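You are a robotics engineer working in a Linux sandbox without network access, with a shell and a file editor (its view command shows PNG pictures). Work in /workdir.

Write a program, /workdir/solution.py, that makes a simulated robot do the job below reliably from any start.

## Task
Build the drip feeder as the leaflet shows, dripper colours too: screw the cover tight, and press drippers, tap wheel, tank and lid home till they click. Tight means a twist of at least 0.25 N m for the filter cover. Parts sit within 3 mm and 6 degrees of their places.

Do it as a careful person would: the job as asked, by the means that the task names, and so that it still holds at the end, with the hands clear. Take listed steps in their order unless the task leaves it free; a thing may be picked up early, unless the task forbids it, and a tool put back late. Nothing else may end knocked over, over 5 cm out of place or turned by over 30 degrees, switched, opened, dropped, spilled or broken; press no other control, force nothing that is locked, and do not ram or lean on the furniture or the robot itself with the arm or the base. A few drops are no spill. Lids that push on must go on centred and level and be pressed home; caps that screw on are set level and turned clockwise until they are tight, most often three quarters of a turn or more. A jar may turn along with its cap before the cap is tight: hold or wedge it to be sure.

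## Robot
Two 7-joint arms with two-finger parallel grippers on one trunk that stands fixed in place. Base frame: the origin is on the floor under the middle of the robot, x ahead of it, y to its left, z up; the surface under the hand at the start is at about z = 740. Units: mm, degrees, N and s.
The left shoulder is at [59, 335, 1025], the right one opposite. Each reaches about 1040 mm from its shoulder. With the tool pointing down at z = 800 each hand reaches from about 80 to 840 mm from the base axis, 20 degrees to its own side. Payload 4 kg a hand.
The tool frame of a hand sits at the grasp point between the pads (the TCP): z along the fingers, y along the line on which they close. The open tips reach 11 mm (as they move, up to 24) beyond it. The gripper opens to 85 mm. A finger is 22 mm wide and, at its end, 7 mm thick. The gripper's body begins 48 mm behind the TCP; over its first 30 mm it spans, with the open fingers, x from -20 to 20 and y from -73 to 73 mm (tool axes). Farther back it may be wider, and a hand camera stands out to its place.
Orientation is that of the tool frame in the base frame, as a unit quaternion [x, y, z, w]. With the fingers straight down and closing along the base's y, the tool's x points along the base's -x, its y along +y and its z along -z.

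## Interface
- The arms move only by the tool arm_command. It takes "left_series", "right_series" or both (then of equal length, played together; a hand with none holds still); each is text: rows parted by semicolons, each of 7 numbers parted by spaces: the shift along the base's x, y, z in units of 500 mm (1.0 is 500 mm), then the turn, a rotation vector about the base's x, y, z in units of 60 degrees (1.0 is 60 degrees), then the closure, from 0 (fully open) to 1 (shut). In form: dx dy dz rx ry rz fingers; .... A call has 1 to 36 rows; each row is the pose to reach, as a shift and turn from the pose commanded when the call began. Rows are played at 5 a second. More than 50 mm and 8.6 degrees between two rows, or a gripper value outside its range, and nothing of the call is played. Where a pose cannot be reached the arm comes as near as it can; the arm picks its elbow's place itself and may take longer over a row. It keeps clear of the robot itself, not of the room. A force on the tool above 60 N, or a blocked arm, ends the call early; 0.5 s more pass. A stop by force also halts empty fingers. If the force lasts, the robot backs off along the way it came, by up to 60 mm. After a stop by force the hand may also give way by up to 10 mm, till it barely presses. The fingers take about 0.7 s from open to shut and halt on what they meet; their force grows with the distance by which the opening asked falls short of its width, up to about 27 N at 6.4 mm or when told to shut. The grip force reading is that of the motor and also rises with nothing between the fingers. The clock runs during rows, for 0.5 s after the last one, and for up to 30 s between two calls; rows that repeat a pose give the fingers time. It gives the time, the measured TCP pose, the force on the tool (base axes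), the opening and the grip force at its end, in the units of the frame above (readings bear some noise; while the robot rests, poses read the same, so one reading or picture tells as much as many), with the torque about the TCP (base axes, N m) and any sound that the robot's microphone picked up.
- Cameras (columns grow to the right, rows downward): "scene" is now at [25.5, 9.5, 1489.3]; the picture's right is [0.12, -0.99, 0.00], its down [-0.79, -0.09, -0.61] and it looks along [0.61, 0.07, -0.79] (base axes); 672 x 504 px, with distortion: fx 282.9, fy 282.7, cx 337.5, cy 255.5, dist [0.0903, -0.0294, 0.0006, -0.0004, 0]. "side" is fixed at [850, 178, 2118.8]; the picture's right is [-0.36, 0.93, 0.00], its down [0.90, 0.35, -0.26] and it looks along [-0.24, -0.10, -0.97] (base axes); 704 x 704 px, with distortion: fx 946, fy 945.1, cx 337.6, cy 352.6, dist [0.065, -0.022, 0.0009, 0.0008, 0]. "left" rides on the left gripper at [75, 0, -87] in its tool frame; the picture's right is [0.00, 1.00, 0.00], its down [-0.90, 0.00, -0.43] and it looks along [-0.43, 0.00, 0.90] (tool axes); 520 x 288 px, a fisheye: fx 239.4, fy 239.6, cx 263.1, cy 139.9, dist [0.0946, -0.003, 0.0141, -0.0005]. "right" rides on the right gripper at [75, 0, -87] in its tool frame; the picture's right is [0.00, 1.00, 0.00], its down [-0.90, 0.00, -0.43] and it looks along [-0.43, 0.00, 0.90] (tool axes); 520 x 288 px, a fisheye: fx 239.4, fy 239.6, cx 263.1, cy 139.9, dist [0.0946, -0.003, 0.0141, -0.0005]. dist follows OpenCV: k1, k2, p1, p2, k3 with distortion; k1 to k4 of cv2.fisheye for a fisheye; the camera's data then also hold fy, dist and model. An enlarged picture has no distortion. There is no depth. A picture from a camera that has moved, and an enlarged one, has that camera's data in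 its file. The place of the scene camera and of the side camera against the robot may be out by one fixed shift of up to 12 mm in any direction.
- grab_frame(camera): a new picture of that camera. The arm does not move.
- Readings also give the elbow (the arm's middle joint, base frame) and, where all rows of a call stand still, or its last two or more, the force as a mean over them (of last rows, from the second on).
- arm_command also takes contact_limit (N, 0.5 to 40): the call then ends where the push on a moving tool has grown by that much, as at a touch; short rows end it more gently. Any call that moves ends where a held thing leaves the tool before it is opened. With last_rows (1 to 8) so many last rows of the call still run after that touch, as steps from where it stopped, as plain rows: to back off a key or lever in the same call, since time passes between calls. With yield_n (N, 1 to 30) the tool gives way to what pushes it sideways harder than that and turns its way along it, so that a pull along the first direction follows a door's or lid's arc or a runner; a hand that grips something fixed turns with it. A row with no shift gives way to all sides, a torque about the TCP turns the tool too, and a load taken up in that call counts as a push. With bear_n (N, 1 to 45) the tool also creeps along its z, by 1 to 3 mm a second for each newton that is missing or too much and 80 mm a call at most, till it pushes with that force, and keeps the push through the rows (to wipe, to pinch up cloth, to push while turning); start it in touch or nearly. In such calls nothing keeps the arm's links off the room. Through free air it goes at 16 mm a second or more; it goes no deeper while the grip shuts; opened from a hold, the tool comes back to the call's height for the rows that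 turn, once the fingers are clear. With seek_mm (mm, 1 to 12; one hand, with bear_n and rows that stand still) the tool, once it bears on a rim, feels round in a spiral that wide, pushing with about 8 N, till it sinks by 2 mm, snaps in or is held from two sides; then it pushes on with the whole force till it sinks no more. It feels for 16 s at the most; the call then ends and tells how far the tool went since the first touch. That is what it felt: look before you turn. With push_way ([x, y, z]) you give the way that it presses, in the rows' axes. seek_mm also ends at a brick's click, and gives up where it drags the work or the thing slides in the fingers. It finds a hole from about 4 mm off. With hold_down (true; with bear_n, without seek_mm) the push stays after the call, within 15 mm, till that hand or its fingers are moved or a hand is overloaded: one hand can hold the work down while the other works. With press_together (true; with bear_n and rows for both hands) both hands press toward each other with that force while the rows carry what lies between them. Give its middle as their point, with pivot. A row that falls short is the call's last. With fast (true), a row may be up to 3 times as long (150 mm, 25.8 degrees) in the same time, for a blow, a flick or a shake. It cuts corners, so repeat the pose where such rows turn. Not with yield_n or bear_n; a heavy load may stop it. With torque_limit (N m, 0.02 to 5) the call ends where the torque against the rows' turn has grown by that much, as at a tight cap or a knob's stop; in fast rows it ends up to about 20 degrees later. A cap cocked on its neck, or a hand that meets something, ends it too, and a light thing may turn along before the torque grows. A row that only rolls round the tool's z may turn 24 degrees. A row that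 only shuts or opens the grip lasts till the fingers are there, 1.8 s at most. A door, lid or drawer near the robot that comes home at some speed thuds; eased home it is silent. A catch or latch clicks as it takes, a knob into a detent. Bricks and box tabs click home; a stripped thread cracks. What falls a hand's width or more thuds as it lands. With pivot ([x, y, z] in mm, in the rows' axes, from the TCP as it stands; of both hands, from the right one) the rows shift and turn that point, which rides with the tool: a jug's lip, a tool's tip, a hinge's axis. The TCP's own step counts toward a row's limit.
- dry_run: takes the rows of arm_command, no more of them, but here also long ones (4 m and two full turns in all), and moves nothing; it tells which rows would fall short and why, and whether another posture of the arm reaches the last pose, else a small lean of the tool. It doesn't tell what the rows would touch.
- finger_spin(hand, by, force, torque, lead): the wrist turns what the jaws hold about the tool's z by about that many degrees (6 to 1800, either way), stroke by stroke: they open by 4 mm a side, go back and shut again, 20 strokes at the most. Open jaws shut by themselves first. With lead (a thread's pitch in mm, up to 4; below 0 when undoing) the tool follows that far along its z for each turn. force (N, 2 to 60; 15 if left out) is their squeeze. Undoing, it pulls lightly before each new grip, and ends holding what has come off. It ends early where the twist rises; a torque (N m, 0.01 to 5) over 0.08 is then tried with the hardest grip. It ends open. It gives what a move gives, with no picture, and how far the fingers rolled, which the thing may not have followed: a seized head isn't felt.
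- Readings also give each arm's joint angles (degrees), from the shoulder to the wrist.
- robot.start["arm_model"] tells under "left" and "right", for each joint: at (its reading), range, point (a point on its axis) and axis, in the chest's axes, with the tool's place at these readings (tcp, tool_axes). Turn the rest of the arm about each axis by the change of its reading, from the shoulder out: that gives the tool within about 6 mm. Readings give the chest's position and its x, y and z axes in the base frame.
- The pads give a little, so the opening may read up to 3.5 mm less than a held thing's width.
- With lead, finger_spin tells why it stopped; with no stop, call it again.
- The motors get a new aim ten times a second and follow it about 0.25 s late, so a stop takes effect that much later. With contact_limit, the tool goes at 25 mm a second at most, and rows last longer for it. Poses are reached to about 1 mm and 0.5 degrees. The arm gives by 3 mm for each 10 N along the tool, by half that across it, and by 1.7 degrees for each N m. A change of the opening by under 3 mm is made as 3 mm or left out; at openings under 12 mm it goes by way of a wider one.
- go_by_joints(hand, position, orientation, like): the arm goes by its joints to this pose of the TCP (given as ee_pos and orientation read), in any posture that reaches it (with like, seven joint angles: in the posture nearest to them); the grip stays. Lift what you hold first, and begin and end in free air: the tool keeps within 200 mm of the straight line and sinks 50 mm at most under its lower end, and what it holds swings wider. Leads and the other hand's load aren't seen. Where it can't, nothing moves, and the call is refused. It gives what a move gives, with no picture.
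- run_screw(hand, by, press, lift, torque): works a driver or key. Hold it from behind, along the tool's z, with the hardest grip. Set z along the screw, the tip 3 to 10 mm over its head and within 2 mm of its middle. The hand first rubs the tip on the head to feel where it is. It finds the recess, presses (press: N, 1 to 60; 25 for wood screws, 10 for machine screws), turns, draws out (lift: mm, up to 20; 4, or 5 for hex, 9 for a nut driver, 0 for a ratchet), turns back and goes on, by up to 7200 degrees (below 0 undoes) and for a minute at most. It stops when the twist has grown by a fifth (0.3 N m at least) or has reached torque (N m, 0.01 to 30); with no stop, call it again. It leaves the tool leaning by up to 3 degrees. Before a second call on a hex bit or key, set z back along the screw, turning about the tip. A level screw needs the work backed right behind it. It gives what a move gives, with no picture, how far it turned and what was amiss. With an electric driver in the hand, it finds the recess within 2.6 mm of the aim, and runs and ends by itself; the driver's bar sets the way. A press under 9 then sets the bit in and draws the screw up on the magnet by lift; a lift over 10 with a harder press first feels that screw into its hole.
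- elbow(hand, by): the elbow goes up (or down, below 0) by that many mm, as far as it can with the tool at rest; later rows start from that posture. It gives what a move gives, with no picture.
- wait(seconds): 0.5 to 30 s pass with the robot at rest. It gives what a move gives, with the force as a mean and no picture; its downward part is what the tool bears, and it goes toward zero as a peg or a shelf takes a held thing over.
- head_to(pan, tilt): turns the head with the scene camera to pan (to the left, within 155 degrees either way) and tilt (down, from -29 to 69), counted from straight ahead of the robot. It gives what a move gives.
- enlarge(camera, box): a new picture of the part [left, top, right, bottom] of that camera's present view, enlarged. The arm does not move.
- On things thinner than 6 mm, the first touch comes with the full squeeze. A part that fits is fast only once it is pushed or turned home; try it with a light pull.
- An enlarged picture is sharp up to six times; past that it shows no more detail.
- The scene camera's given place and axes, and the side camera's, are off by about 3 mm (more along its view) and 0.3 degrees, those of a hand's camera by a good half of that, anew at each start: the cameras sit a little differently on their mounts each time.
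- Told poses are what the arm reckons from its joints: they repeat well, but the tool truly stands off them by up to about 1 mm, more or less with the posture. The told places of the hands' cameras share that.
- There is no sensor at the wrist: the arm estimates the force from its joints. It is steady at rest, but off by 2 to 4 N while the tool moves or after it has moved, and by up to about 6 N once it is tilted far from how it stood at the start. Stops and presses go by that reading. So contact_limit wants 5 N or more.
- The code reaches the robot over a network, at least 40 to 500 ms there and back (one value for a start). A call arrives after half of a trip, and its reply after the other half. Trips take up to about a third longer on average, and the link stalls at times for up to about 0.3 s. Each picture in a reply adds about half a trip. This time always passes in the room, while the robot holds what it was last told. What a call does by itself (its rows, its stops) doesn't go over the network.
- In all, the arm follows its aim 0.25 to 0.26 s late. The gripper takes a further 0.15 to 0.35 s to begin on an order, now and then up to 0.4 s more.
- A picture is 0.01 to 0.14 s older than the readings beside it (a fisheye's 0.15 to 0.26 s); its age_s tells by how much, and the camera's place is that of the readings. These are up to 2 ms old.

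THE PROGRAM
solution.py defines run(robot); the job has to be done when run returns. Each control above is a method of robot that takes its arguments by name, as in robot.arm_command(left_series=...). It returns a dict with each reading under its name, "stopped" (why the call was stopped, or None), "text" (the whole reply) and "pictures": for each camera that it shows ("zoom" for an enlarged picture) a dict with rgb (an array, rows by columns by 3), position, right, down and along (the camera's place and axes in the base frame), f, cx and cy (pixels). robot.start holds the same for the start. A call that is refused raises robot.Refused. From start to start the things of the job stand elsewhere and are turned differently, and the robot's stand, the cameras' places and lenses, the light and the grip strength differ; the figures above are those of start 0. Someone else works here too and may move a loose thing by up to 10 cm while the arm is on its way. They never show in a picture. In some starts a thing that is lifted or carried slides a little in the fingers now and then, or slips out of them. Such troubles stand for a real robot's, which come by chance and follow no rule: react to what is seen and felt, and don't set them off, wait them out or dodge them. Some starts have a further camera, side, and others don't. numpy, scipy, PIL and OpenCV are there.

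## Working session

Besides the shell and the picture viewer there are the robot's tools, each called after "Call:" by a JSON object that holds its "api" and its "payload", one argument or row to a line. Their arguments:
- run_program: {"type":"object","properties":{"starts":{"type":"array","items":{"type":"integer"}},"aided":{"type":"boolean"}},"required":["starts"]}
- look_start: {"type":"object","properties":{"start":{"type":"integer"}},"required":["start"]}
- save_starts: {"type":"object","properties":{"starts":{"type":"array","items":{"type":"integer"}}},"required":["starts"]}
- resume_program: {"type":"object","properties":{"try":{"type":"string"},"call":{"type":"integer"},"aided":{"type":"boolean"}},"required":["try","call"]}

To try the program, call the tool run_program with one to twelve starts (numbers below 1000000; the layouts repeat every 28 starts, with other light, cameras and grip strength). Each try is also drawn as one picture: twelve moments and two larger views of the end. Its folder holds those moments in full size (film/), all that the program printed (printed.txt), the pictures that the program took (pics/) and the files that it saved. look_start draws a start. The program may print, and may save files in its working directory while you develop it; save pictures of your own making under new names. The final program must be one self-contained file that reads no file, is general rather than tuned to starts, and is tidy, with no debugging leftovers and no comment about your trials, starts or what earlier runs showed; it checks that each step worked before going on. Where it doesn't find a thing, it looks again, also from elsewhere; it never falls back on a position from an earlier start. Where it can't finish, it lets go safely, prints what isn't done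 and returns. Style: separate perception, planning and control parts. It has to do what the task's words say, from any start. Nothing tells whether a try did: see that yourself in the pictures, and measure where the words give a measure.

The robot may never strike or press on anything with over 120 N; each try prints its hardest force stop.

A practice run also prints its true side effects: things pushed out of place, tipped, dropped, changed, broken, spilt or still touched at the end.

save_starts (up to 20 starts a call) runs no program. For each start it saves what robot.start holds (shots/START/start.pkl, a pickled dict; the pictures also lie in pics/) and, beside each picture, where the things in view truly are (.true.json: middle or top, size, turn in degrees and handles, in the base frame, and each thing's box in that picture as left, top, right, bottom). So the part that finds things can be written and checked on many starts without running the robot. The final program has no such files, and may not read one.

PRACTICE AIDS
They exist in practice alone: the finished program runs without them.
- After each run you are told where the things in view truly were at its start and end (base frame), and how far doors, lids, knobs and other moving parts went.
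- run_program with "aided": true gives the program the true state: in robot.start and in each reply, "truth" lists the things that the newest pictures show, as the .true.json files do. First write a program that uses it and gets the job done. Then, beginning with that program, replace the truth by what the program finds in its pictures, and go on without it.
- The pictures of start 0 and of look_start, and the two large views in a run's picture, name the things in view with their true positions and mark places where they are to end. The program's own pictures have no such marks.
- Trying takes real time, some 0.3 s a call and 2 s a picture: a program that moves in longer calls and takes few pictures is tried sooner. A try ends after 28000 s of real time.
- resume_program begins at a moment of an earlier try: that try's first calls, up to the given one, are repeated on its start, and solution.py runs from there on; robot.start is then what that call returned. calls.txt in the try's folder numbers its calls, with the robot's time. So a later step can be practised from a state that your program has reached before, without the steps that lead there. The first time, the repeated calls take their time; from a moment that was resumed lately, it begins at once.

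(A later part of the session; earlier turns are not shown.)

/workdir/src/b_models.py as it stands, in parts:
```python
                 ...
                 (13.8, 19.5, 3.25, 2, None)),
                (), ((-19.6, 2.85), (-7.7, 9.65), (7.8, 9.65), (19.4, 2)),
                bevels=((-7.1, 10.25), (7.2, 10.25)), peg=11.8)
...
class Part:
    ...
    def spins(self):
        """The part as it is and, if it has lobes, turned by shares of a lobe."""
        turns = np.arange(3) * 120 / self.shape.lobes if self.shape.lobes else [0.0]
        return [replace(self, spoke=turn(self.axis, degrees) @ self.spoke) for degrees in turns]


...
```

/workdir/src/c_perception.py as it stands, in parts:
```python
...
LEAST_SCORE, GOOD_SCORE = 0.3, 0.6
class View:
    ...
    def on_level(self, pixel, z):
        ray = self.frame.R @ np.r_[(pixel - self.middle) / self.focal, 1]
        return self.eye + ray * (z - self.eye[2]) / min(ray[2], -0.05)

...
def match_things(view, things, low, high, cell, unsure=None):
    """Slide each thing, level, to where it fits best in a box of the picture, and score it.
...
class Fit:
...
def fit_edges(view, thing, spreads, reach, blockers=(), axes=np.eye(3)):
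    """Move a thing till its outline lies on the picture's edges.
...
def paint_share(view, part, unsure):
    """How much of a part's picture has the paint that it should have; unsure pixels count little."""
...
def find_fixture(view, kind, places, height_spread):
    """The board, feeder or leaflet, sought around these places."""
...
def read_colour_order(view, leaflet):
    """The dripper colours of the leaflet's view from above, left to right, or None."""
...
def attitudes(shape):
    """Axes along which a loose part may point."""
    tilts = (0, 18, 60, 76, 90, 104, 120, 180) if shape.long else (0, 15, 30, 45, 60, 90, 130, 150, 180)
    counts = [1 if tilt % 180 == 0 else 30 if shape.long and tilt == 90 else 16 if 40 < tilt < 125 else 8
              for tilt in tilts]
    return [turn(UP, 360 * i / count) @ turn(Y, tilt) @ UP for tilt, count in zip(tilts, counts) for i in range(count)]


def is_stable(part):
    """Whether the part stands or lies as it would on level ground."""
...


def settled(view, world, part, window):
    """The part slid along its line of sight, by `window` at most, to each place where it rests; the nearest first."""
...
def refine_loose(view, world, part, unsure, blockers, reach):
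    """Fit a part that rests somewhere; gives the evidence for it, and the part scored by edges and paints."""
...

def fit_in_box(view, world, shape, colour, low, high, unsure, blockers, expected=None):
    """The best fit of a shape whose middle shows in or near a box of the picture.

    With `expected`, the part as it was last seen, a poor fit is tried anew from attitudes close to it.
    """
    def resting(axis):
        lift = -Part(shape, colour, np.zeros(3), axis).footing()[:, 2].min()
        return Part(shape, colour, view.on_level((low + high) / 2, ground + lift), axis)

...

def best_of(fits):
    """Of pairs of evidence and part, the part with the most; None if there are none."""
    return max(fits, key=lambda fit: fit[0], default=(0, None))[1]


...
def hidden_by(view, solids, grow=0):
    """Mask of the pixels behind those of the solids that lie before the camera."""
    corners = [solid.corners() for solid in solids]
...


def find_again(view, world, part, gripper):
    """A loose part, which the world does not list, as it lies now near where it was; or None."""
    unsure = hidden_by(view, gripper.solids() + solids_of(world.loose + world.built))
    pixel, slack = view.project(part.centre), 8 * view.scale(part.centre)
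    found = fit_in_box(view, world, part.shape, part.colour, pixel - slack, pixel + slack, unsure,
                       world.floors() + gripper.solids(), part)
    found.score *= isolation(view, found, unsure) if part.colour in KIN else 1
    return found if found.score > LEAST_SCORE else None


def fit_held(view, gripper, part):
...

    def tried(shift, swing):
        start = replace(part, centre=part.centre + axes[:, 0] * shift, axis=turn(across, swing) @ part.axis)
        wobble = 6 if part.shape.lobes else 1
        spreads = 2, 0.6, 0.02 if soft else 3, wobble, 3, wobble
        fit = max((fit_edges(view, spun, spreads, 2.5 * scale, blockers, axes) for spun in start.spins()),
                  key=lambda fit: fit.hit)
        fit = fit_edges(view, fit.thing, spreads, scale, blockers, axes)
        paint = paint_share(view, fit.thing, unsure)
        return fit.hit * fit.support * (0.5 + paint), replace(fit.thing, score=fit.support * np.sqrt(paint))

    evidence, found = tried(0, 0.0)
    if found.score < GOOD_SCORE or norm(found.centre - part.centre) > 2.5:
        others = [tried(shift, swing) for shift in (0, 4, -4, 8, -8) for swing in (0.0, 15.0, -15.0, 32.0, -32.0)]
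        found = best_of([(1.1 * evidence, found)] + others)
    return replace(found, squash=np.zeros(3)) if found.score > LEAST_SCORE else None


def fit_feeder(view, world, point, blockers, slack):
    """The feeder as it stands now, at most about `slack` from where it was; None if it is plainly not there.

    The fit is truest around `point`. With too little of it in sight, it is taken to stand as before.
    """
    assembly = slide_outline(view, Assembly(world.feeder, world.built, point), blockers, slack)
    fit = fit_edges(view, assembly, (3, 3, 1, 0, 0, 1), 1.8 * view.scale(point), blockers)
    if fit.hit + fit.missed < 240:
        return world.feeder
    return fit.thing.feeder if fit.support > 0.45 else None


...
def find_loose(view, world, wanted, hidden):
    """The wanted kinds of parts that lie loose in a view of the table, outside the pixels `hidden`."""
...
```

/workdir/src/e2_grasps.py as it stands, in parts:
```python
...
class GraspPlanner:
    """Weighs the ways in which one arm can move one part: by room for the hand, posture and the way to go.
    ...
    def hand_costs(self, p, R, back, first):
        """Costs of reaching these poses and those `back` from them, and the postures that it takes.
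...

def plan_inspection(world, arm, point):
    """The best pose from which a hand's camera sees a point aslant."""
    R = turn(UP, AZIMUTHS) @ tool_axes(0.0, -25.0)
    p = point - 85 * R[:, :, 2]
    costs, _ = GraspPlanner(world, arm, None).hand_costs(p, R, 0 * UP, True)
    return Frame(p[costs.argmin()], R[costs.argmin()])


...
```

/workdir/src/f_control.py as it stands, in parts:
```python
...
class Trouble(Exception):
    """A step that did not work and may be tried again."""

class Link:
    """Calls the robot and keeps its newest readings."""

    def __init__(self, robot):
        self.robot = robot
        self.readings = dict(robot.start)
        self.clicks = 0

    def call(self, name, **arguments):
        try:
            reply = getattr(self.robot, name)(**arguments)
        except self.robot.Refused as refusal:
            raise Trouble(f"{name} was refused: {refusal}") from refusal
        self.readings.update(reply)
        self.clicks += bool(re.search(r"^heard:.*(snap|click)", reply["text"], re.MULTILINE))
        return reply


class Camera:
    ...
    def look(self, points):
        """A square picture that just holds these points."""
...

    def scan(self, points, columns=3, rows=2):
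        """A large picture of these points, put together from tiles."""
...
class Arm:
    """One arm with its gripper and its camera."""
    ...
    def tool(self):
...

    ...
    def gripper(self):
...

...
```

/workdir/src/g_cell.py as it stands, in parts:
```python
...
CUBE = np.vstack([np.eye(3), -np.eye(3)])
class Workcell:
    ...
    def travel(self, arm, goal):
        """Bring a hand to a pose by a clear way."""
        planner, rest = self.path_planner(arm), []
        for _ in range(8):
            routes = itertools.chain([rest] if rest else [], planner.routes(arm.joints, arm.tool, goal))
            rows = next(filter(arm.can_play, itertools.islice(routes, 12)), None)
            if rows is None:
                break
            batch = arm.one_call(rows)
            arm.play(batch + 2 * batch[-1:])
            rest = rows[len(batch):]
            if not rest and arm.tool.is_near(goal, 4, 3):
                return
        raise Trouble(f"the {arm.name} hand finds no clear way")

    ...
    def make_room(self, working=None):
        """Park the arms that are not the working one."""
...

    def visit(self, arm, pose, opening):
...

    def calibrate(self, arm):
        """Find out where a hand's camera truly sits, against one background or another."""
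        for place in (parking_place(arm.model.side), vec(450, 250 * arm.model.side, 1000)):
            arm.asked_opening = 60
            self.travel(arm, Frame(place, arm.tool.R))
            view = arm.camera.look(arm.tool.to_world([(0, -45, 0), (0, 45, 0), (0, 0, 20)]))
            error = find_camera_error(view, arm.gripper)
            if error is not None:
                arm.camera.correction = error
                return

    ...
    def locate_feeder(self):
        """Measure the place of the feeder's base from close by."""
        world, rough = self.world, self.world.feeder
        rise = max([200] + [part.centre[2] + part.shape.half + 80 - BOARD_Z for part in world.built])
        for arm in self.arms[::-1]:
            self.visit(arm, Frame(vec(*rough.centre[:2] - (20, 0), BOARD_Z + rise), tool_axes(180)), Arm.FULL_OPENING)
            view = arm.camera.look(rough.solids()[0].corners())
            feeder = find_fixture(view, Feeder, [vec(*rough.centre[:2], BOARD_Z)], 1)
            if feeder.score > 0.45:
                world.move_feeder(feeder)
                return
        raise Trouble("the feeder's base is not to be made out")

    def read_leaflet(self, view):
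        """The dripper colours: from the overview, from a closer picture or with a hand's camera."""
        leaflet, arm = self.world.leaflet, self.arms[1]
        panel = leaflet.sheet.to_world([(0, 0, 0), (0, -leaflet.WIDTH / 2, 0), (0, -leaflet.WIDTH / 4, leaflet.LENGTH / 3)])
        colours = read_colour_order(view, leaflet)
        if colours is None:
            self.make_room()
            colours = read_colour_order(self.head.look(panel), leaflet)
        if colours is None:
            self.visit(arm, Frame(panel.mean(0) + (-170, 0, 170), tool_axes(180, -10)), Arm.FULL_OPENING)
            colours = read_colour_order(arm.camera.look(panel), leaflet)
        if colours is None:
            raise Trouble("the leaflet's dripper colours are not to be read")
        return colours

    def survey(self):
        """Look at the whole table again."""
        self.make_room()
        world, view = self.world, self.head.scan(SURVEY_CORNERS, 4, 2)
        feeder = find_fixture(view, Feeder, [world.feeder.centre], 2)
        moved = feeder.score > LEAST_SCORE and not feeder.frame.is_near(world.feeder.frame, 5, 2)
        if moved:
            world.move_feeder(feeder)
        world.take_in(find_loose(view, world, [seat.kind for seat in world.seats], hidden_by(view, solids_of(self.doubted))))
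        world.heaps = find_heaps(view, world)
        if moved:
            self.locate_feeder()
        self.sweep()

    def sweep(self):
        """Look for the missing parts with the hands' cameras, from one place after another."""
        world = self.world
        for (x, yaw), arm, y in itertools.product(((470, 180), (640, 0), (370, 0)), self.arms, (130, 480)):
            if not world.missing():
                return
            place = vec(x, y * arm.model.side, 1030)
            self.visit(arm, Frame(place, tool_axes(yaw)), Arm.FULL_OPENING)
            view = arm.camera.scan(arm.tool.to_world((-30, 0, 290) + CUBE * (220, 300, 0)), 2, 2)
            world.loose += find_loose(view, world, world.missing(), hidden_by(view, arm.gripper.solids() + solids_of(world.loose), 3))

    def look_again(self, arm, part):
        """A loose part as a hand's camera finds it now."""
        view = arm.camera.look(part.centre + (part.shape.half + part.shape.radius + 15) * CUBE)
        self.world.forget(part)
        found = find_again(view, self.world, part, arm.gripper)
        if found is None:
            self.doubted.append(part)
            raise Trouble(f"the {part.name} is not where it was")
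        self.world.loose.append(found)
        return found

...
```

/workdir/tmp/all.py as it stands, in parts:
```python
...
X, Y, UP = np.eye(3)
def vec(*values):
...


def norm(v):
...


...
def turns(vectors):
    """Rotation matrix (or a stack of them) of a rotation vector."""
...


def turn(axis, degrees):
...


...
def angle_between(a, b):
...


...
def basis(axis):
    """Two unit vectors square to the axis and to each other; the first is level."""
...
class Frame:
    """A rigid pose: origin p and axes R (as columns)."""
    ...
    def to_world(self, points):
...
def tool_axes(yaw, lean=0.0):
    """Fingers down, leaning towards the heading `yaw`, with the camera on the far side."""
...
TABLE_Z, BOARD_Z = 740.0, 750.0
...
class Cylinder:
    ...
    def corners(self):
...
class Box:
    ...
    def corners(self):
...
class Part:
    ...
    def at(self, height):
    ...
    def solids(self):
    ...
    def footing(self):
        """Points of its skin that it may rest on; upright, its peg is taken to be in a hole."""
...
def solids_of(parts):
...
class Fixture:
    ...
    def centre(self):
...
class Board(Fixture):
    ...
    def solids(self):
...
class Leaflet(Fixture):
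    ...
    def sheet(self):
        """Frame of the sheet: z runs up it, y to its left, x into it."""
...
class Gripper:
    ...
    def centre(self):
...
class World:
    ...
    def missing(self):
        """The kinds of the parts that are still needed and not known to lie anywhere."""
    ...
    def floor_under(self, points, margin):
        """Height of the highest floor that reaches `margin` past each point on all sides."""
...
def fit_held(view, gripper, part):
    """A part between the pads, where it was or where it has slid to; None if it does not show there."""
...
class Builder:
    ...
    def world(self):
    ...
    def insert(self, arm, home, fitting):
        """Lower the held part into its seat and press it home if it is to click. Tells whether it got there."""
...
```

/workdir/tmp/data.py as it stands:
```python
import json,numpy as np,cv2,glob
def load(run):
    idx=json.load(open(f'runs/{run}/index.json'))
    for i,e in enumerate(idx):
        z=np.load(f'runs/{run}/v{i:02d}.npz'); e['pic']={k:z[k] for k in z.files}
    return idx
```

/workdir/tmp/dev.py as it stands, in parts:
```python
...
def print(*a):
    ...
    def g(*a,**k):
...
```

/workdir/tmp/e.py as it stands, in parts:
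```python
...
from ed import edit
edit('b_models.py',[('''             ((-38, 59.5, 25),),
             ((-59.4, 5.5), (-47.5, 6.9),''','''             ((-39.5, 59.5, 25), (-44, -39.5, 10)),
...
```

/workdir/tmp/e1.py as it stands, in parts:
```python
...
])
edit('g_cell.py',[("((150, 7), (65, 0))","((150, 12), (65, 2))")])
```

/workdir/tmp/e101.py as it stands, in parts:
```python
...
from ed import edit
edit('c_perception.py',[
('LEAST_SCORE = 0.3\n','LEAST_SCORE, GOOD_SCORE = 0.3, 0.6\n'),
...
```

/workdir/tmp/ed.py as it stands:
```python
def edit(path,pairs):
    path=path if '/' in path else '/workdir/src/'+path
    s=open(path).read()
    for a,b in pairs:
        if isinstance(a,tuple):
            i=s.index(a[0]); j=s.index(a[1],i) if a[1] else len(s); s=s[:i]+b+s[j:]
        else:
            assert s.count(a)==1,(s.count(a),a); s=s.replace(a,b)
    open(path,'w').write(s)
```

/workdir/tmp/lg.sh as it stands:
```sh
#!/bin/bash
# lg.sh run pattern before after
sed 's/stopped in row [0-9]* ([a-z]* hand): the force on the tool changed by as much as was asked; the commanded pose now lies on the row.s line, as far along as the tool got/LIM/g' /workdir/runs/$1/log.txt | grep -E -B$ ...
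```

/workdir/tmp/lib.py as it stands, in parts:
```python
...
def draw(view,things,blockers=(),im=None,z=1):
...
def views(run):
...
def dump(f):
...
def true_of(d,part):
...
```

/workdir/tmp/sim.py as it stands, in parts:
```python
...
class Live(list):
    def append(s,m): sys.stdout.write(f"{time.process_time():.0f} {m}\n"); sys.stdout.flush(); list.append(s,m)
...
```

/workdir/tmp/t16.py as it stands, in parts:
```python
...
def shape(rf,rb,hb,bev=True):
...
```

View /workdir/tmp/m.jpg

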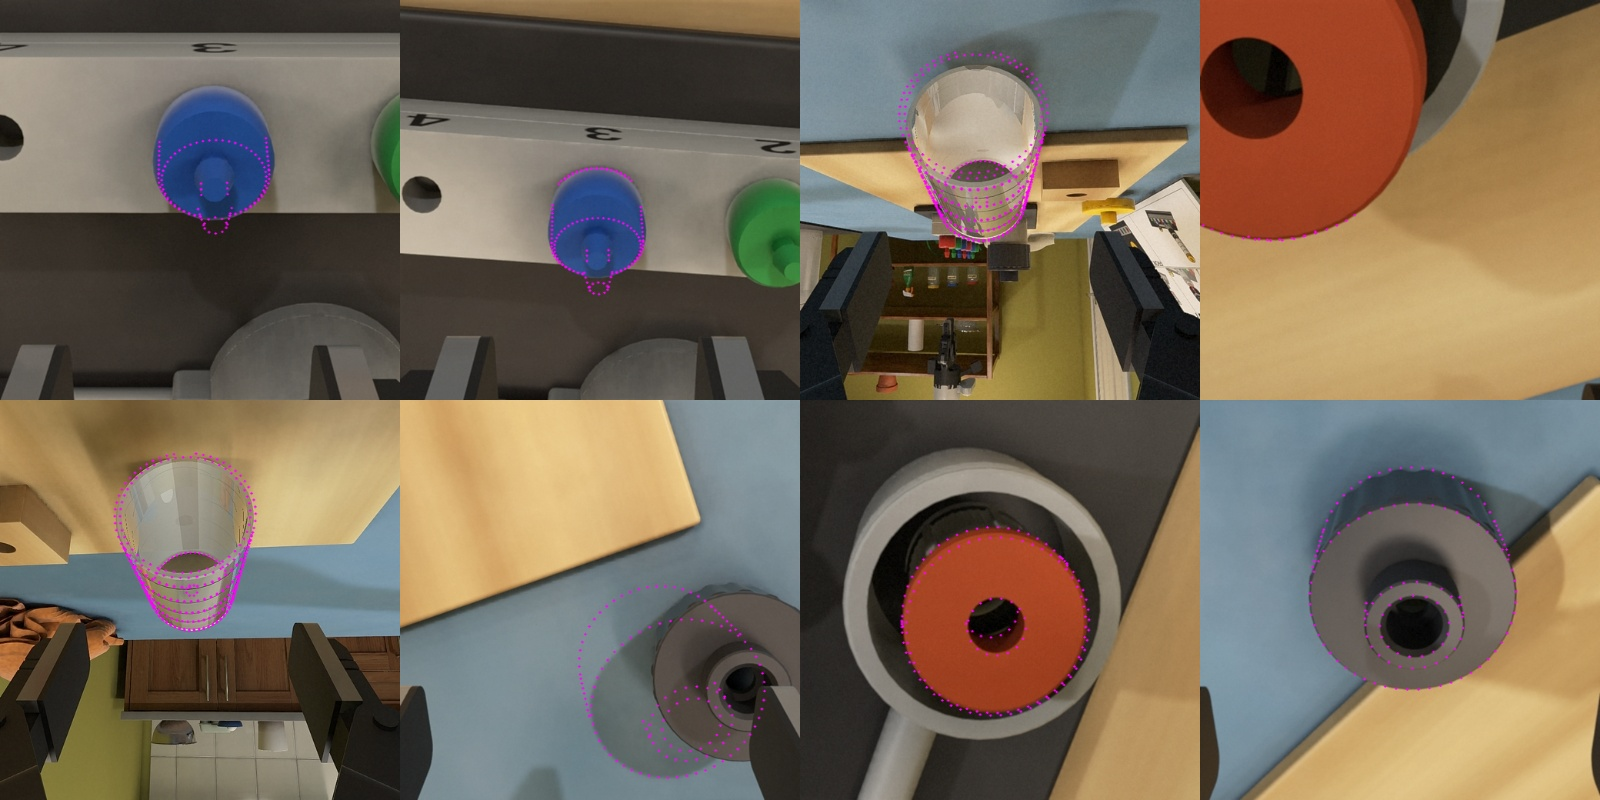

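```bash
cd /workdir && export OMP_NUM_THREADS=1 OPENBLAS_NUM_THREADS=1 && cat > tmp/e102.py <<'EOF'
import sys; sys.path.insert(0,'/workdir/tmp')
from ed import edit
edit('c_perception.py',[
(('def fit_in_box(','def best_of('),'''def grounds_behind(view, world, pixel, lift):
    """The heights of the floors, far apart, over which a point `lift` high would show at this pixel."""
    levels = np.arange(TABLE_Z, TABLE_Z + 100, 2.0)
    floors = world.floor_under(np.array([view.on_level(pixel, level + lift) for level in levels]), 3)
    highest = floors[np.abs(floors - levels) <= 1].max(initial=TABLE_Z)
    usual = floors[levels == BOARD_Z][0]
    return [usual, highest] if highest > usual + 15 else [usual]


def distinct(matches):
    """The best few matches that differ in attitude."""
    matches, picks = sorted(matches, key=lambda part: -part.score * (1 if is_stable(part) else 0.85)), []
    for part in matches:
        spacing = 13 if len(picks) < 4 else 40
        if len(picks) < 7 and part.score > max(0.13, 0.55 * matches[0].score) \\
                and all(angle_between(part.axis, pick.axis) > spacing for pick in picks):
            picks.append(part)
    return picks


def fit_in_box(view, world, shape, colour, low, high, unsure, blockers, expected=None):
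    """The best fit of a shape whose middle shows in or near a box of the picture.

    With `expected`, the part as it was last seen, a poor fit is tried anew from attitudes close to it.
    """
    def resting(axis, ground):
        lift = -Part(shape, colour, np.zeros(3), axis).footing()[:, 2].min()
        return Part(shape, colour, view.on_level(middle, ground + lift), axis)

    def matched(parts):
        return match_things(view, parts, low - margin, high + margin, cell, unsure)

    def refined(parts):
        rests = [one for part in parts for one in settled(view, world, part, 22)[:2] or [part]]
        return [refine_loose(view, world, part, unsure, blockers, 2 + 1.5 * cell) for part in rests]

    middle = (low + high) / 2
    grounds = grounds_behind(view, world, middle, shape.radius)
    scale = view.scale(resting(UP, grounds[0]).centre)
    margin, cell = 1.5 * shape.size * scale, max(np.sqrt(shape.radius) * scale / 3.2, 1)
    fits = refined(matched([expected])) if expected else []
    for ground in grounds:
        fits += refined(distinct(matched([resting(axis, ground) for axis in attitudes(shape)])))
    for _ in range(2 if expected else 0):
        best = best_of(fits)
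        if best.score < GOOD_SCORE:
            level, steep = basis(best.axis)
            fits += refined(matched([replace(best, axis=turns(a * level + b * steep) @ best.axis)
                                     for a in (-7, 0, 7) for b in (-7, 0, 7)]))
    return best_of(fits)


'''),
('''    return found if found.score > LEAST_SCORE else None

''','''    return found if found.score > LEAST_SCORE + 0.05 else None

'''),
])
edit('e2_grasps.py',[
('def plan_inspection(','''def pose_cost(world, arm, pose):
    """How hard it is for an empty hand to take a pose; infinite if it is out of reach or has no room."""
    return GraspPlanner(world, arm, None).hand_costs(pose.p[None], pose.R[None], 0 * UP, True)[0][0]


def plan_overlooks(world, arms, point, distance):
    """Arms and poses from which a hand's camera looks out and down at a point, the easiest first."""
    axes = [(tool_axes(180.0, -lean), lean / 12) for lean in (0.0, 12.0, 24.0, 40.0)]
    stops = [(arm, Frame(point - R @ vec(-20, 0, distance), R), extra) for arm in arms for R, extra in axes]
    return [stop[:2] for stop in sorted(stops, key=lambda stop: pose_cost(world, *stop[:2]) + stop[2])[:3]]


def plan_inspection('''),
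])
edit('g_cell.py',[
('''    def calibrate(self, arm):''','''    def tour(self, stops):
        """Go to each of these (arm, pose) that can be reached, and give the arm once it is there."""
        for arm, pose in stops:
            if np.isfinite(pose_cost(self.world, arm, pose)):
                try:
                    self.visit(arm, pose, Arm.FULL_OPENING)
                except NoWay:
                    continue
                yield arm

    def calibrate(self, arm):'''),
('''raise Trouble(f"the {arm.name} hand finds no clear way")''','''raise NoWay(f"the {arm.name} hand finds no clear way")'''),
('''        for arm in self.arms[::-1]:
            self.visit(arm, Frame(vec(*rough.centre[:2] - (20, 0), BOARD_Z + rise), tool_axes(180)), Arm.FULL_OPENING)
            view = arm.camera.look(rough.solids()[0].corners())
            feeder = find_fixture(view, Feeder, [vec(*rough.centre[:2], BOARD_Z)], 1)
''','''        place = vec(*rough.centre[:2], BOARD_Z)
        for arm in self.tour(plan_overlooks(world, self.arms, place, rise)):
            feeder = find_fixture(arm.camera.look(rough.solids()[0].corners()), Feeder, [place], 1)
'''),
(('        leaflet, arm = self.world.leaflet, self.arms[1]','    def survey('),'''        def views():
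            yield overview
            self.make_room()
            yield self.head.look(panel)
            for arm in self.tour(plan_overlooks(self.world, self.arms, panel.mean(0) - 130 * X, 160)):
                yield arm.camera.look(panel)

        leaflet = self.world.leaflet
        panel = leaflet.sheet.to_world([(0, 0, 0), (0, -leaflet.WIDTH / 2, 0), (0, -leaflet.WIDTH / 4, leaflet.LENGTH / 3)])
        for view in views():
            colours = read_colour_order(view, leaflet)
            if colours:
                return colours
        raise Trouble("the leaflet's dripper colours are not to be read")

'''),
('def read_leaflet(self, view):','def read_leaflet(self, overview):'),
(('        for (x, yaw), arm, y in itertools.product(((470','    def look_again('),'''        stops = ((arm, Frame(vec(x, y * arm.model.side, 1030), tool_axes(yaw)))
                 for x, yaw in ((470, 180), (640, 0), (370, 0)) for arm in self.arms for y in (130, 480) if world.missing())
        for arm in self.tour(stops):
            view = arm.camera.scan(arm.tool.to_world((-30, 0, 290) + CUBE * (220, 300, 0)), 2, 2)
            world.loose += find_loose(view, world, world.missing(), hidden_by(view, arm.gripper.solids() + solids_of(world.loose), 3))

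'''),
])
edit('f_control.py',[
('class Link:','''class NoWay(Trouble):
    """A hand cannot get to a pose."""


class Link:'''),
])
EOF
python3 tmp/e102.py; python3 tmp/t35.py 018_start15/d023 018_start15/d024; cat tmp/held.sh; cat tmp/t42.py; ls tmp/*.py | tr '\n' ' '
```

```text
018_start15/d023 blue dripper tilt 0 | 129 s0.73 t0 d1 | 74 s0.59 t13 d10 | 74 s0.59 t13 d10 | 54 s0.55 t24 d10 | 48 s0.49 t14 d3 |
018_start15/d024 blue dripper tilt 0 | 120 s0.70 t0 d2 | 45 s0.47 t14 d11 | 42 s0.46 t14 d11 | 42 s0.49 t24 d7 | 40 s0.44 t14 d11 |
#!/bin/bash
export OMP_NUM_THREADS=1 OPENBLAS_NUM_THREADS=1; cd /workdir
python3 tmp/t45.py 0 2 "$@" > tmp/o0.txt 2>&1 & sleep 15; python3 tmp/t45.py 1 2 "$@" > tmp/o1.txt 2>&1; wait; cat tmp/o0.txt tmp/o1.txt | sort | cut -c1-100
python3 -c "
import pickle,numpy as np
R=[pickle.load(open(f'tmp/held{k}.pkl','rb')) for k in (0,1)]
for s in sorted({*R[0],*R[1]}):
    a=np.array(R[0].get(s,[])+R[1].get(s,[]),float); print(s,len(a),'ok',int(a[:,0].sum()),'slid ok',int(a[:,1].sum()),'score min/med',a[:,2].min().round(2),np.median(a[:,2]).round(2),'err',np.nanmean(a[:,3:],0).round(2))
"
# held-fit hypotheses
from lib import *
import lib
fe=lib.fit_edges; ims=[]
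def f(*a,**k):
    r=fe(*a,**k); L.append(r); return r
lib.fit_edges=f
for n in sys.argv[1:]:
    d=dump(n); p=d['part']; g=d['gripper']; v=d['view']; L=[]
    r=fit_held(v,g,p); t=true_of(d,p); per=len(p.spins())+1; F=L[per-1::per]; un=hidden_by(v,g.solids())
    ev=lambda x:x.hit*x.support*(.5+paint_share(v,x.thing,un))
    s=lambda x:f"e{ev(x):.0f} h{x.hit:.0f} m{x.missed:.0f} p{paint_share(v,x.thing,un):.2f} t{angle_between(x.thing.axis,UP):.0f} d{norm(x.thing.centre-t['centre']):.1f}"
    near=min(F,key=lambda x:norm(x.thing.centre-t['centre'])+abs(angle_between(x.thing.axis,UP)-t['tilt'])/3)
    print(n,p.name,'tilt',t['tilt'],'| first',s(F[0]),'| best',s(max(F,key=ev)),'| truest',s(near))
    ims+=[draw(v,[F[0].thing],g.solids()),draw(v,[near.thing],g.solids())]
ims+=[0*ims[0]]*(-len(ims)%4)
cv2.imwrite('tmp/m.jpg',np.vstack([np.hstack([cv2.resize(i,(450,450)) for i in ims[k:k+4]]) for k in range(0,len(ims),4)]))
tmp/all.py tmp/cam.py tmp/col.py tmp/collect.py tmp/data.py tmp/dev.py tmp/e.py tmp/e1.py tmp/e100.py tmp/e101.py tmp/e102.py tmp/ed.py tmp/lib.py tmp/lib0.py tmp/mont.py tmp/p_err.py tmp/rect.py tmp/rings.py tmp/s1.py tmp/sim.py tmp/t1.py tmp/t10.py tmp/t11.py tmp/t12.py tmp/t13.py tmp/t14.py tmp/t15.py tmp/t16.py tmp/t17.py tmp/t18.py tmp/t19.py tmp/t2.py tmp/t20.py tmp/t3.py tmp/t30.py tmp/t31.py tmp/t32.py tmp/t33.py tmp/t34.py tmp/t35.py tmp/t4.py tmp/t40.py tmp/t41.py tmp/t42.py tmp/t43.py tmp/t44.py tmp/t45.py tmp/t46.py tmp/t47.py tmp/t5.py tmp/t6.py tmp/t7.py tmp/t8.py tmp/t9.py 
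```

```bash
cd /workdir && export OMP_NUM_THREADS=1 OPENBLAS_NUM_THREADS=1 && python3 tmp/t42.py 018_start17/d045 018_start2/d096 018_start9/d099; cat tmp/t45.py; tmp/lg.sh 018_start2 "d96 held" 8 22 170
```

```text
018_start17/d045 red dripper tilt 0 | first e113 h111 m32 p0.82 t1 d1.0 | best e133 h129 m31 p0.78 t15 d6.1 | truest e113 h111 m32 p0.82 t1 d1.0
018_start2/d096 feed tank tilt 2 | first e41 h171 m478 p0.41 t0 d15.6 | best e93 h300 m922 p0.76 t13 d22.7 | truest e41 h171 m478 p0.41 t0 d15.6
018_start9/d099 tank lid tilt 0 | first e134 h183 m82 p0.56 t0 d1.0 | best e175 h210 m61 p0.57 t3 d3.6 | truest e134 h183 m82 p0.56 t0 d1.0
# held regression with margins: t45.py k n [shape names]
from lib import *
import lib
k,n=map(int,sys.argv[1:3]); t0=time.time(); only=sys.argv[3:]
try: F=pickle.load(open('tmp/heldlist.pkl','rb'))
except Exception:
    F=[]
    for run in sorted(glob.glob('runs/01[6-9]_start*')+glob.glob('runs/02*_start*')):
        prev=None; nd=0
        for l in open(run+'/log.txt'):
            m=re.match(r' d(\d+) (held|again)',l)
            if m:
                if m[2]=='held' and prev=='again':
                    f=f'{run}/d{int(m[1]):03d}.pkl'; d=pickle.load(open(f,'rb'))
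                    nd+=d['part'][1]=='dripper'
                    if d['truth'] and (d['part'][1]!='dripper' or nd%2 or 'start17' in f): F.append((f,d['part'][1]))
                prev=m[2]
    pickle.dump(F,open('tmp/heldlist.pkl','wb'))
F=[f for f,s in F if not only or any(o in s for o in only)][k::n]
fe=lib.fit_edges
def spy(*a,**k):
    r=fe(*a,**k); L.append(r); return r
lib.fit_edges=spy; res={}
for f in F:
    d=dump(f); p=d['part']; g=d['gripper']; v=d['view']; t=true_of(d,p); un=hidden_by(v,g.solids())
    if t is None: continue
    err=lambda r:(norm(r.centre-t['centre']),min(abs(angle_between(r.axis,UP)-t['tilt']),abs(180-angle_between(r.axis,UP)-t['tilt']) if p.shape is SCREEN else 99))
    L=[]; r=fit_held(v,g,p); ok=r is not None and err(r)[0]<3.6 and err(r)[1]<5
    # slid prior
    across=g.tool.R[:,1]; way=unit(cross(across,p.centre-v.eye)); s=1 if len(f)%2==int(f[-5])%2 else -1
    base=r if ok else p
    L=[]; r2=fit_held(v,g,replace(base,centre=base.centre+5*s*way,axis=turn(across,-13.*s)@base.axis)); ok2=r2 is not None and err(r2)[0]<3.6 and err(r2)[1]<5
    res.setdefault(p.shape.name,[]).append((ok,ok2,r.score if r else 0,*(err(r) if ok else (np.nan,np.nan))))
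    if not ok: print('BAD',f[5:-4],p.name,r and np.round([*err(r),r.score],2),flush=True)
    if not ok2: print('  slid',f[5:-4],p.name,r2 and np.round([*err(r2),r2.score],2),flush=True)
pickle.dump(res,open(f'tmp/held{k}.pkl','wb'))
  #313 t632 l 12 p [613.7 405.2 827.1] F [ 1.3 -1.  -0.2] Tz 0.09 o 69.2 g 0.0
 d95 again feed tank moved [-5.5 17.2 -0.9] ax [0.11, 0.99, -0.13] s 0.39 err [-0.3 16.   2.3] tilt 97/98
  #315 t634 l 2 p [607.8 422.2 826.7] F [ 0.1  0.9 -1.3] Tz 0.21 o 69.2 g 0.1
  #316 t635 l 3 p [603.7 390.2 801.4] F [-1.5 -0.6 -1.2] Tz 0.4 o 69.2 g 0.1
  #317 t637 l 7 contact_limit=8 p [601.8 366.5 783.7] F [ 0.1  0.2 -0.9] Tz 0.47 o 69.2 g 0.2
  #318 t639 l 3 p [601.7 366.6 783.7] F [ 0.2  0.3 -1. ] Tz 0.48 o 53.2 g 27.5
  #319 t641 l 5 p [601.3 366.3 833.9] F [ 0.1 -0.1 -1.9] Tz 0.14 o 53.2 g 27.9
  #321 t648 l 33 p [583.   -0.8 946.7] F [ 1.1  1.1 -0.8] Tz 0.12 o 53.2 g 28.0
 d96 held NONE err [-3.2 -1.5 17.3] tilt 2/0
PRINT Setback: the feed tank is not to be made out in the fingers.
  #323 t651 r wait seconds=1 p [ 380.1 -560.2 1000.6] F [ 1.2 -0.6 -1.5] Tz 0.04 o 35.7 g 0.0
 d97 held NONE err [-3.3 -1.8 17.1] tilt 2/0
  #326 t656 l 21 p [370.9  18.6 803.6] F [-1.2  0.9 -1. ] Tz 0.46 o 53.2 g 26.7
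  #327 t658 l 6 contact_limit=6 p [371.3  19.1 781.9] F [0.  2.8 0.1] Tz 0.57 o 53.2 g 27.8
  #328 t660 l 3 p [371.3  19.1 781.9] F [ 0.1  2.7 -0.3] Tz 0.59 o 69.5 g 0.1
  #329 t662 l 7 p [383.5  40.6 836.8] F [-0.7  1.  -2.4] Tz 0.12 o 69.5 g 0.0
 d98 again feed tank moved [ -7.7 -13.7  -5.8] ax [0.47, 0.88, -0.0] s 0.75 err [-0.5  0.4 -0.1] tilt 90/90
  #332 t667 l 16 p [379.8 559.5 999.9] F [ 0.2  0.9 -0.4] Tz 0.22 o 69.5 g 0.0
 d99 survey 2/2 1s [89, 75]
== feed tank fit left c1.8 at [350.9 -13.1 766.8] ax [ 0.7 -0.  -0.7] mid [-7.1  0.  23.3] open 70.0 z [-0.2 -0.7 -0.7] gz [-0.  -0.7 -0.7] 0.8s
  #342 t674 l 15 p [376.   54.3 826.7] F [-0.7  1.9 -1.7] Tz 0.24 o 69.5 g 0.1
 d100 again feed tank moved [ 1.9 -0.3 -0.9] ax [0.48, 0.88, 0.0] s 0.76 err [-0.2  0.6 -0.2] tilt 90/90
  #344 t676 l 2 p [377.2  54.4 826.8] F [ 0.   0.9 -2.7] Tz 0.11 o 69.5 g 0.0
  #345 t678 l 3 p [367.9  26.2 797.7] F [ 0.4  1.8 -1.4] Tz 0.26 o 69.5 g 0.0
  #346 t679 l 7 contact_limit=8 p [361.5   6.2 777.4] F [ 0.2 -0.4 -1.6] Tz 0.3 o 69.5 g 0.0
  #347 t681 l 3 p [361.5   6.3 777.4] F [ 0.1 -0.2 -1.6] Tz 0.3 o 54.0 g 27.7
  #348 t682 l 5 p [362.1   6.8 827.2] F [ 0.2 -1.1 -2.5] Tz 0.12 o 54.0 g 27.7
  #350 t689 l 30 p [591.7  17.8 947.1] F [-0.8  0.  -2.6] Tz 0.33 o 54.0 g 27.7
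 d101 held slid [1.1 0.1 0.1] swung [-0.  2. -0.] s 0.41 err [-0.4 -1.7  2.3] tilt 0/2
 d102 mate (array([ 1.3, -0.8,  0. ]), -0.0) hit 471 sup 0.84
 d103 mate (array([-0.2,  2. , -0. ]), 0.0) hit 76 sup 0.67
```

View /workdir/tmp/m.jpg

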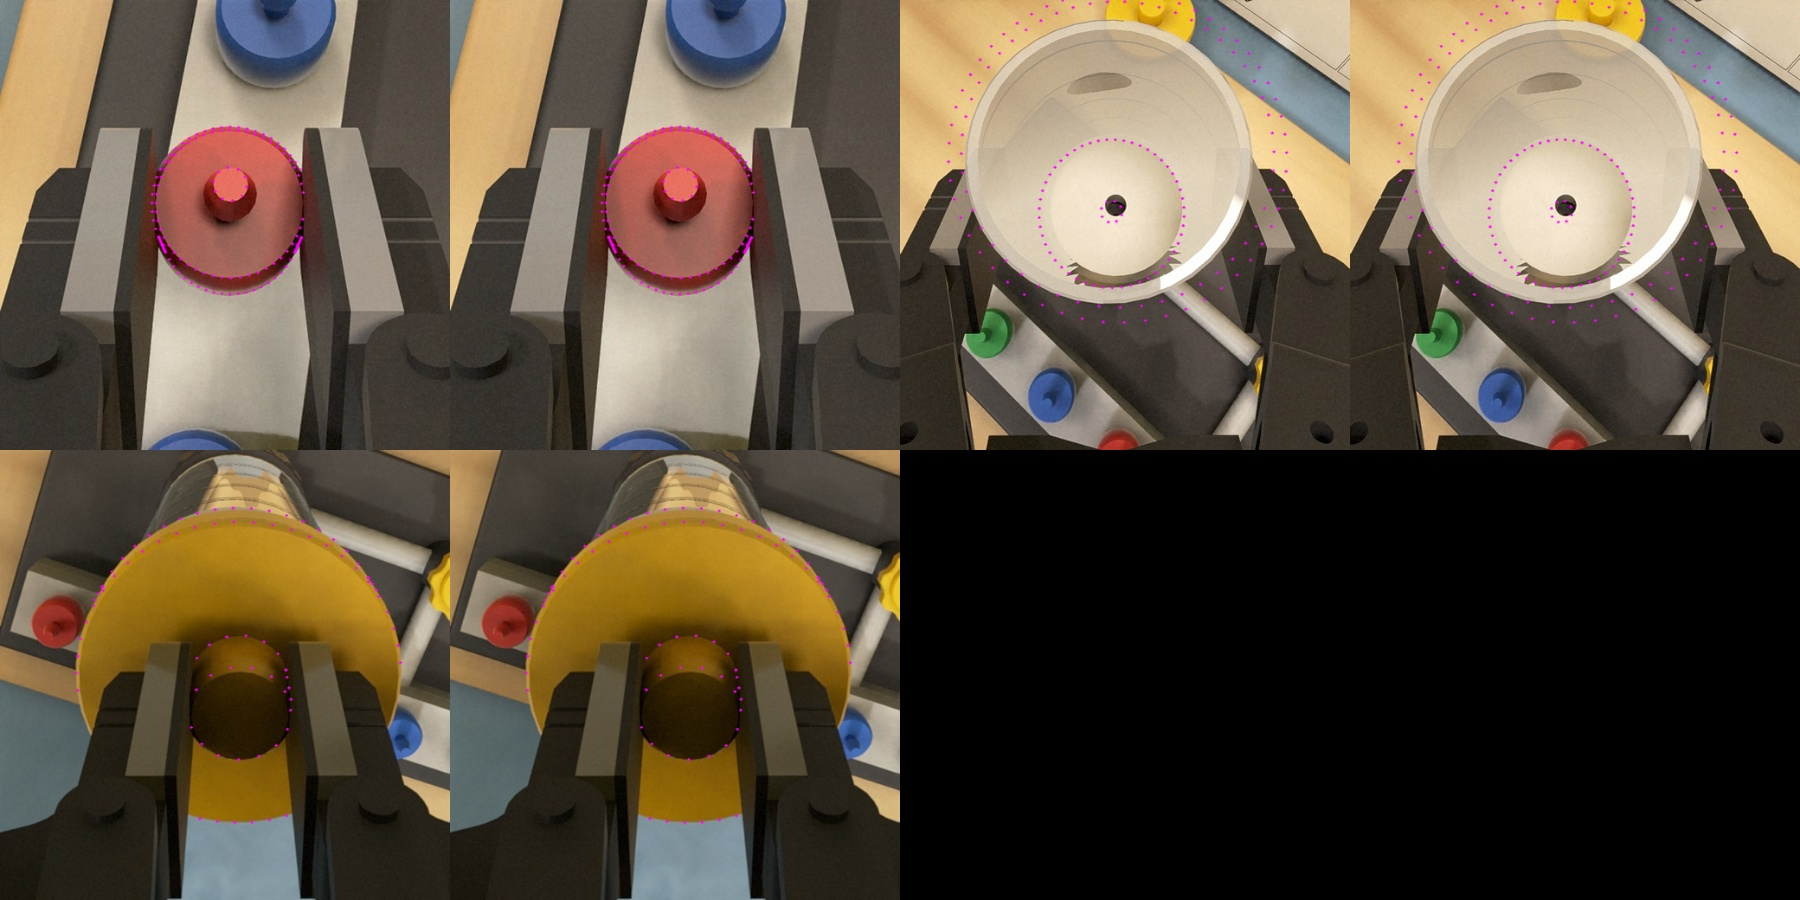

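```bash
cd /workdir && export OMP_NUM_THREADS=1 OPENBLAS_NUM_THREADS=1 && tmp/held.sh; cat > tmp/e103.py <<'EOF'
import sys; sys.path.insert(0,'/workdir/tmp')
from ed import edit
edit('c_perception.py',[
(('    def tried(shift, swing):','def fit_feeder('),'''    def tried(shift, swing):
        start = replace(part, centre=part.centre + shift, axis=turn(across, swing) @ part.axis)
        wobble = 6 if part.shape.lobes else 1
        spreads = 2, 0.6, 0.02 if soft else 3, wobble, 3, wobble
        fit = max((fit_edges(view, spun, spreads, 2.5 * scale, blockers, axes) for spun in start.spins()),
                  key=lambda fit: fit.hit)
        fit = fit_edges(view, fit.thing, spreads, scale, blockers, axes)
        paint = paint_share(view, fit.thing, unsure)
        slide = (norm(fit.thing.centre - part.centre) / 15) ** 2 + (angle_between(fit.thing.axis, part.axis) / 40) ** 2
        evidence = fit.hit * fit.support * (0.5 + paint) / np.sqrt(1 + 2 * slide)
        return evidence, replace(fit.thing, score=fit.support * np.sqrt(paint))

    evidence, found = tried(0 * UP, 0.0)
    fits = [(1.1 * evidence, found)]
    if found.score < GOOD_SCORE or norm(found.centre - part.centre) > 2.5:
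        fits += [tried(shift * axes[:, 0], swing) for shift in (0, 4, -4, 8, -8) for swing in (0.0, 15.0, -15.0, 32.0, -32.0)]
    if best_of(fits).score < GOOD_SCORE and part.shape.long:
        fits += [tried(share * part.shape.half * part.axis + shift * axes[:, 0], 0.0)
                 for share in (-0.36, -0.24, -0.12, 0.12, 0.24, 0.36) for shift in (0, 4, -4)]
    found = best_of(fits)
    return replace(found, squash=np.zeros(3)) if found.score > LEAST_SCORE else None


'''),
])
edit('b_models.py',[
('(7.8, 9.65), (19.4, 2)),','(7.8, 9.65), (13.8, 3.25), (19.4, 2)),'),
])
EOF
python3 tmp/e103.py; tmp/held.sh
```

```text
  slid 018_start11/d056 tap wheel [ 2.49 99.    0.36]
  slid 018_start11/d078 tap wheel [ 1.8 99.   0.6]
  slid 018_start11/d133 filter cover [5.71 0.3  0.53]
  slid 018_start2/d096 feed tank None
  slid 018_start3/d050 tap wheel [3.68 3.48 0.69]
  slid 018_start5/d002 green dripper [ 6.26 13.48  0.68]
  slid 018_start9/d099 tank lid [ 4.46 10.41  0.62]
BAD 018_start11/d056 tap wheel [ 2.45 99.    0.38]
BAD 018_start11/d078 tap wheel [ 1.49 99.    0.65]
BAD 018_start17/d045 red dripper [ 6.1  14.73  0.71]
BAD 018_start2/d096 feed tank None
BAD 018_start9/d099 tank lid [3.63 3.46 0.59]
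dripper 49 ok 48 slid ok 48 score min/med 0.49 0.8 err [1.41 0.8 ]
feed tank 19 ok 18 slid ok 18 score min/med 0.0 0.7 err [1.7  0.49]
filter cover 15 ok 15 slid ok 14 score min/med 0.47 0.54 err [1.63 0.72]
filter screen 14 ok 14 slid ok 14 score min/med 0.5 0.66 err [1.21 0.28]
orange seal 16 ok 16 slid ok 16 score min/med 0.52 0.63 err [1.47 0.48]
tank lid 14 ok 13 slid ok 13 score min/med 0.5 0.57 err [1.32 1.39]
tap wheel 16 ok 14 slid ok 13 score min/med 0.38 0.75 err [1.9  0.79]
  slid 018_start11/d056 tap wheel [ 2.49 99.    0.36]
  slid 018_start11/d078 tap wheel [ 1.8 99.   0.6]
  slid 018_start11/d133 filter cover [ 6.63 15.44  0.5 ]
  slid 018_start2/d096 feed tank None
  slid 018_start3/d050 tap wheel [3.68 3.48 0.69]
BAD 018_start10/d096 feed tank [6.12 0.63 0.43]
BAD 018_start11/d056 tap wheel [ 2.45 99.    0.38]
BAD 018_start11/d078 tap wheel [ 1.49 99.    0.65]
BAD 018_start2/d096 feed tank [8.18 0.35 0.32]
BAD 018_start2/d101 feed tank [6.38 1.16 0.42]
BAD 018_start9/d099 tank lid [3.63 3.46 0.59]
dripper 49 ok 49 slid ok 49 score min/med 0.5 0.79 err [1.42 0.71]
feed tank 19 ok 16 slid ok 18 score min/med 0.32 0.7 err [1.61 0.43]
filter cover 15 ok 15 slid ok 14 score min/med 0.47 0.54 err [1.63 0.72]
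filter screen 14 ok 14 slid ok 14 score min/med 0.5 0.66 err [1.21 0.28]
orange seal 16 ok 16 slid ok 16 score min/med 0.52 0.63 err [1.47 0.48]
tank lid 14 ok 13 slid ok 14 score min/med 0.5 0.57 err [1.32 1.39]
tap wheel 16 ok 14 slid ok 13 score min/med 0.38 0.75 err [1.9  0.79]
```

```bash
cd /workdir && export OMP_NUM_THREADS=1 OPENBLAS_NUM_THREADS=1 && cat > tmp/t48.py <<'EOF'
from lib import *
ims=[]
for n in sys.argv[1:]:
    d=dump(n); p=d['part']; g=d['gripper']; v=d['view']
    r=fit_held(v,g,p); t=true_of(d,p)
    q=replace(r or p,centre=vec(*t['centre']))
    q=fit_edges(v,q,(2,2,.1,3,3,0),10,g.solids())
    print(n,'fit err',r and r.centre-t['centre'],r and r.score,'true fit',q.thing.centre-t['centre'],q.hit,q.support,'eye',norm(v.eye-q.thing.at(59.5)),v.scale(p.centre))
    ims+=[draw(v,[r or p],g.solids()),draw(v,[q.thing],g.solids())]
cv2.imwrite('tmp/m.jpg',np.vstack([np.hstack([cv2.resize(i,(600,600)) for i in ims[k::2]]) for k in range(2)]))
EOF
python3 tmp/t48.py 018_start10/d096 018_start2/d096 018_start2/d101
```

```text
018_start10/d096 fit err [ 0.62 -0.43 -6.07] 0.42948100628262076 true fit [ 0.88 -0.08  0.02] 272.62312661304134 0.39131478010599213 eye 80.87067781178752 3.7230242270935183
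018_start2/d096 fit err [-2.24  0.04  7.87] 0.3222760786554014 true fit [-0.46  0.51 -0.13] 548.5809765619096 0.8298617351001394 eye 97.16282157020602 4.318525891920301
018_start2/d101 fit err [-0.41  1.36  6.22] 0.4222519905301274 true fit [ 0.11  0.64 -0.09] 589.7355874424877 0.8459675165189534 eye 80.96071867332759 3.2145694402239773
```

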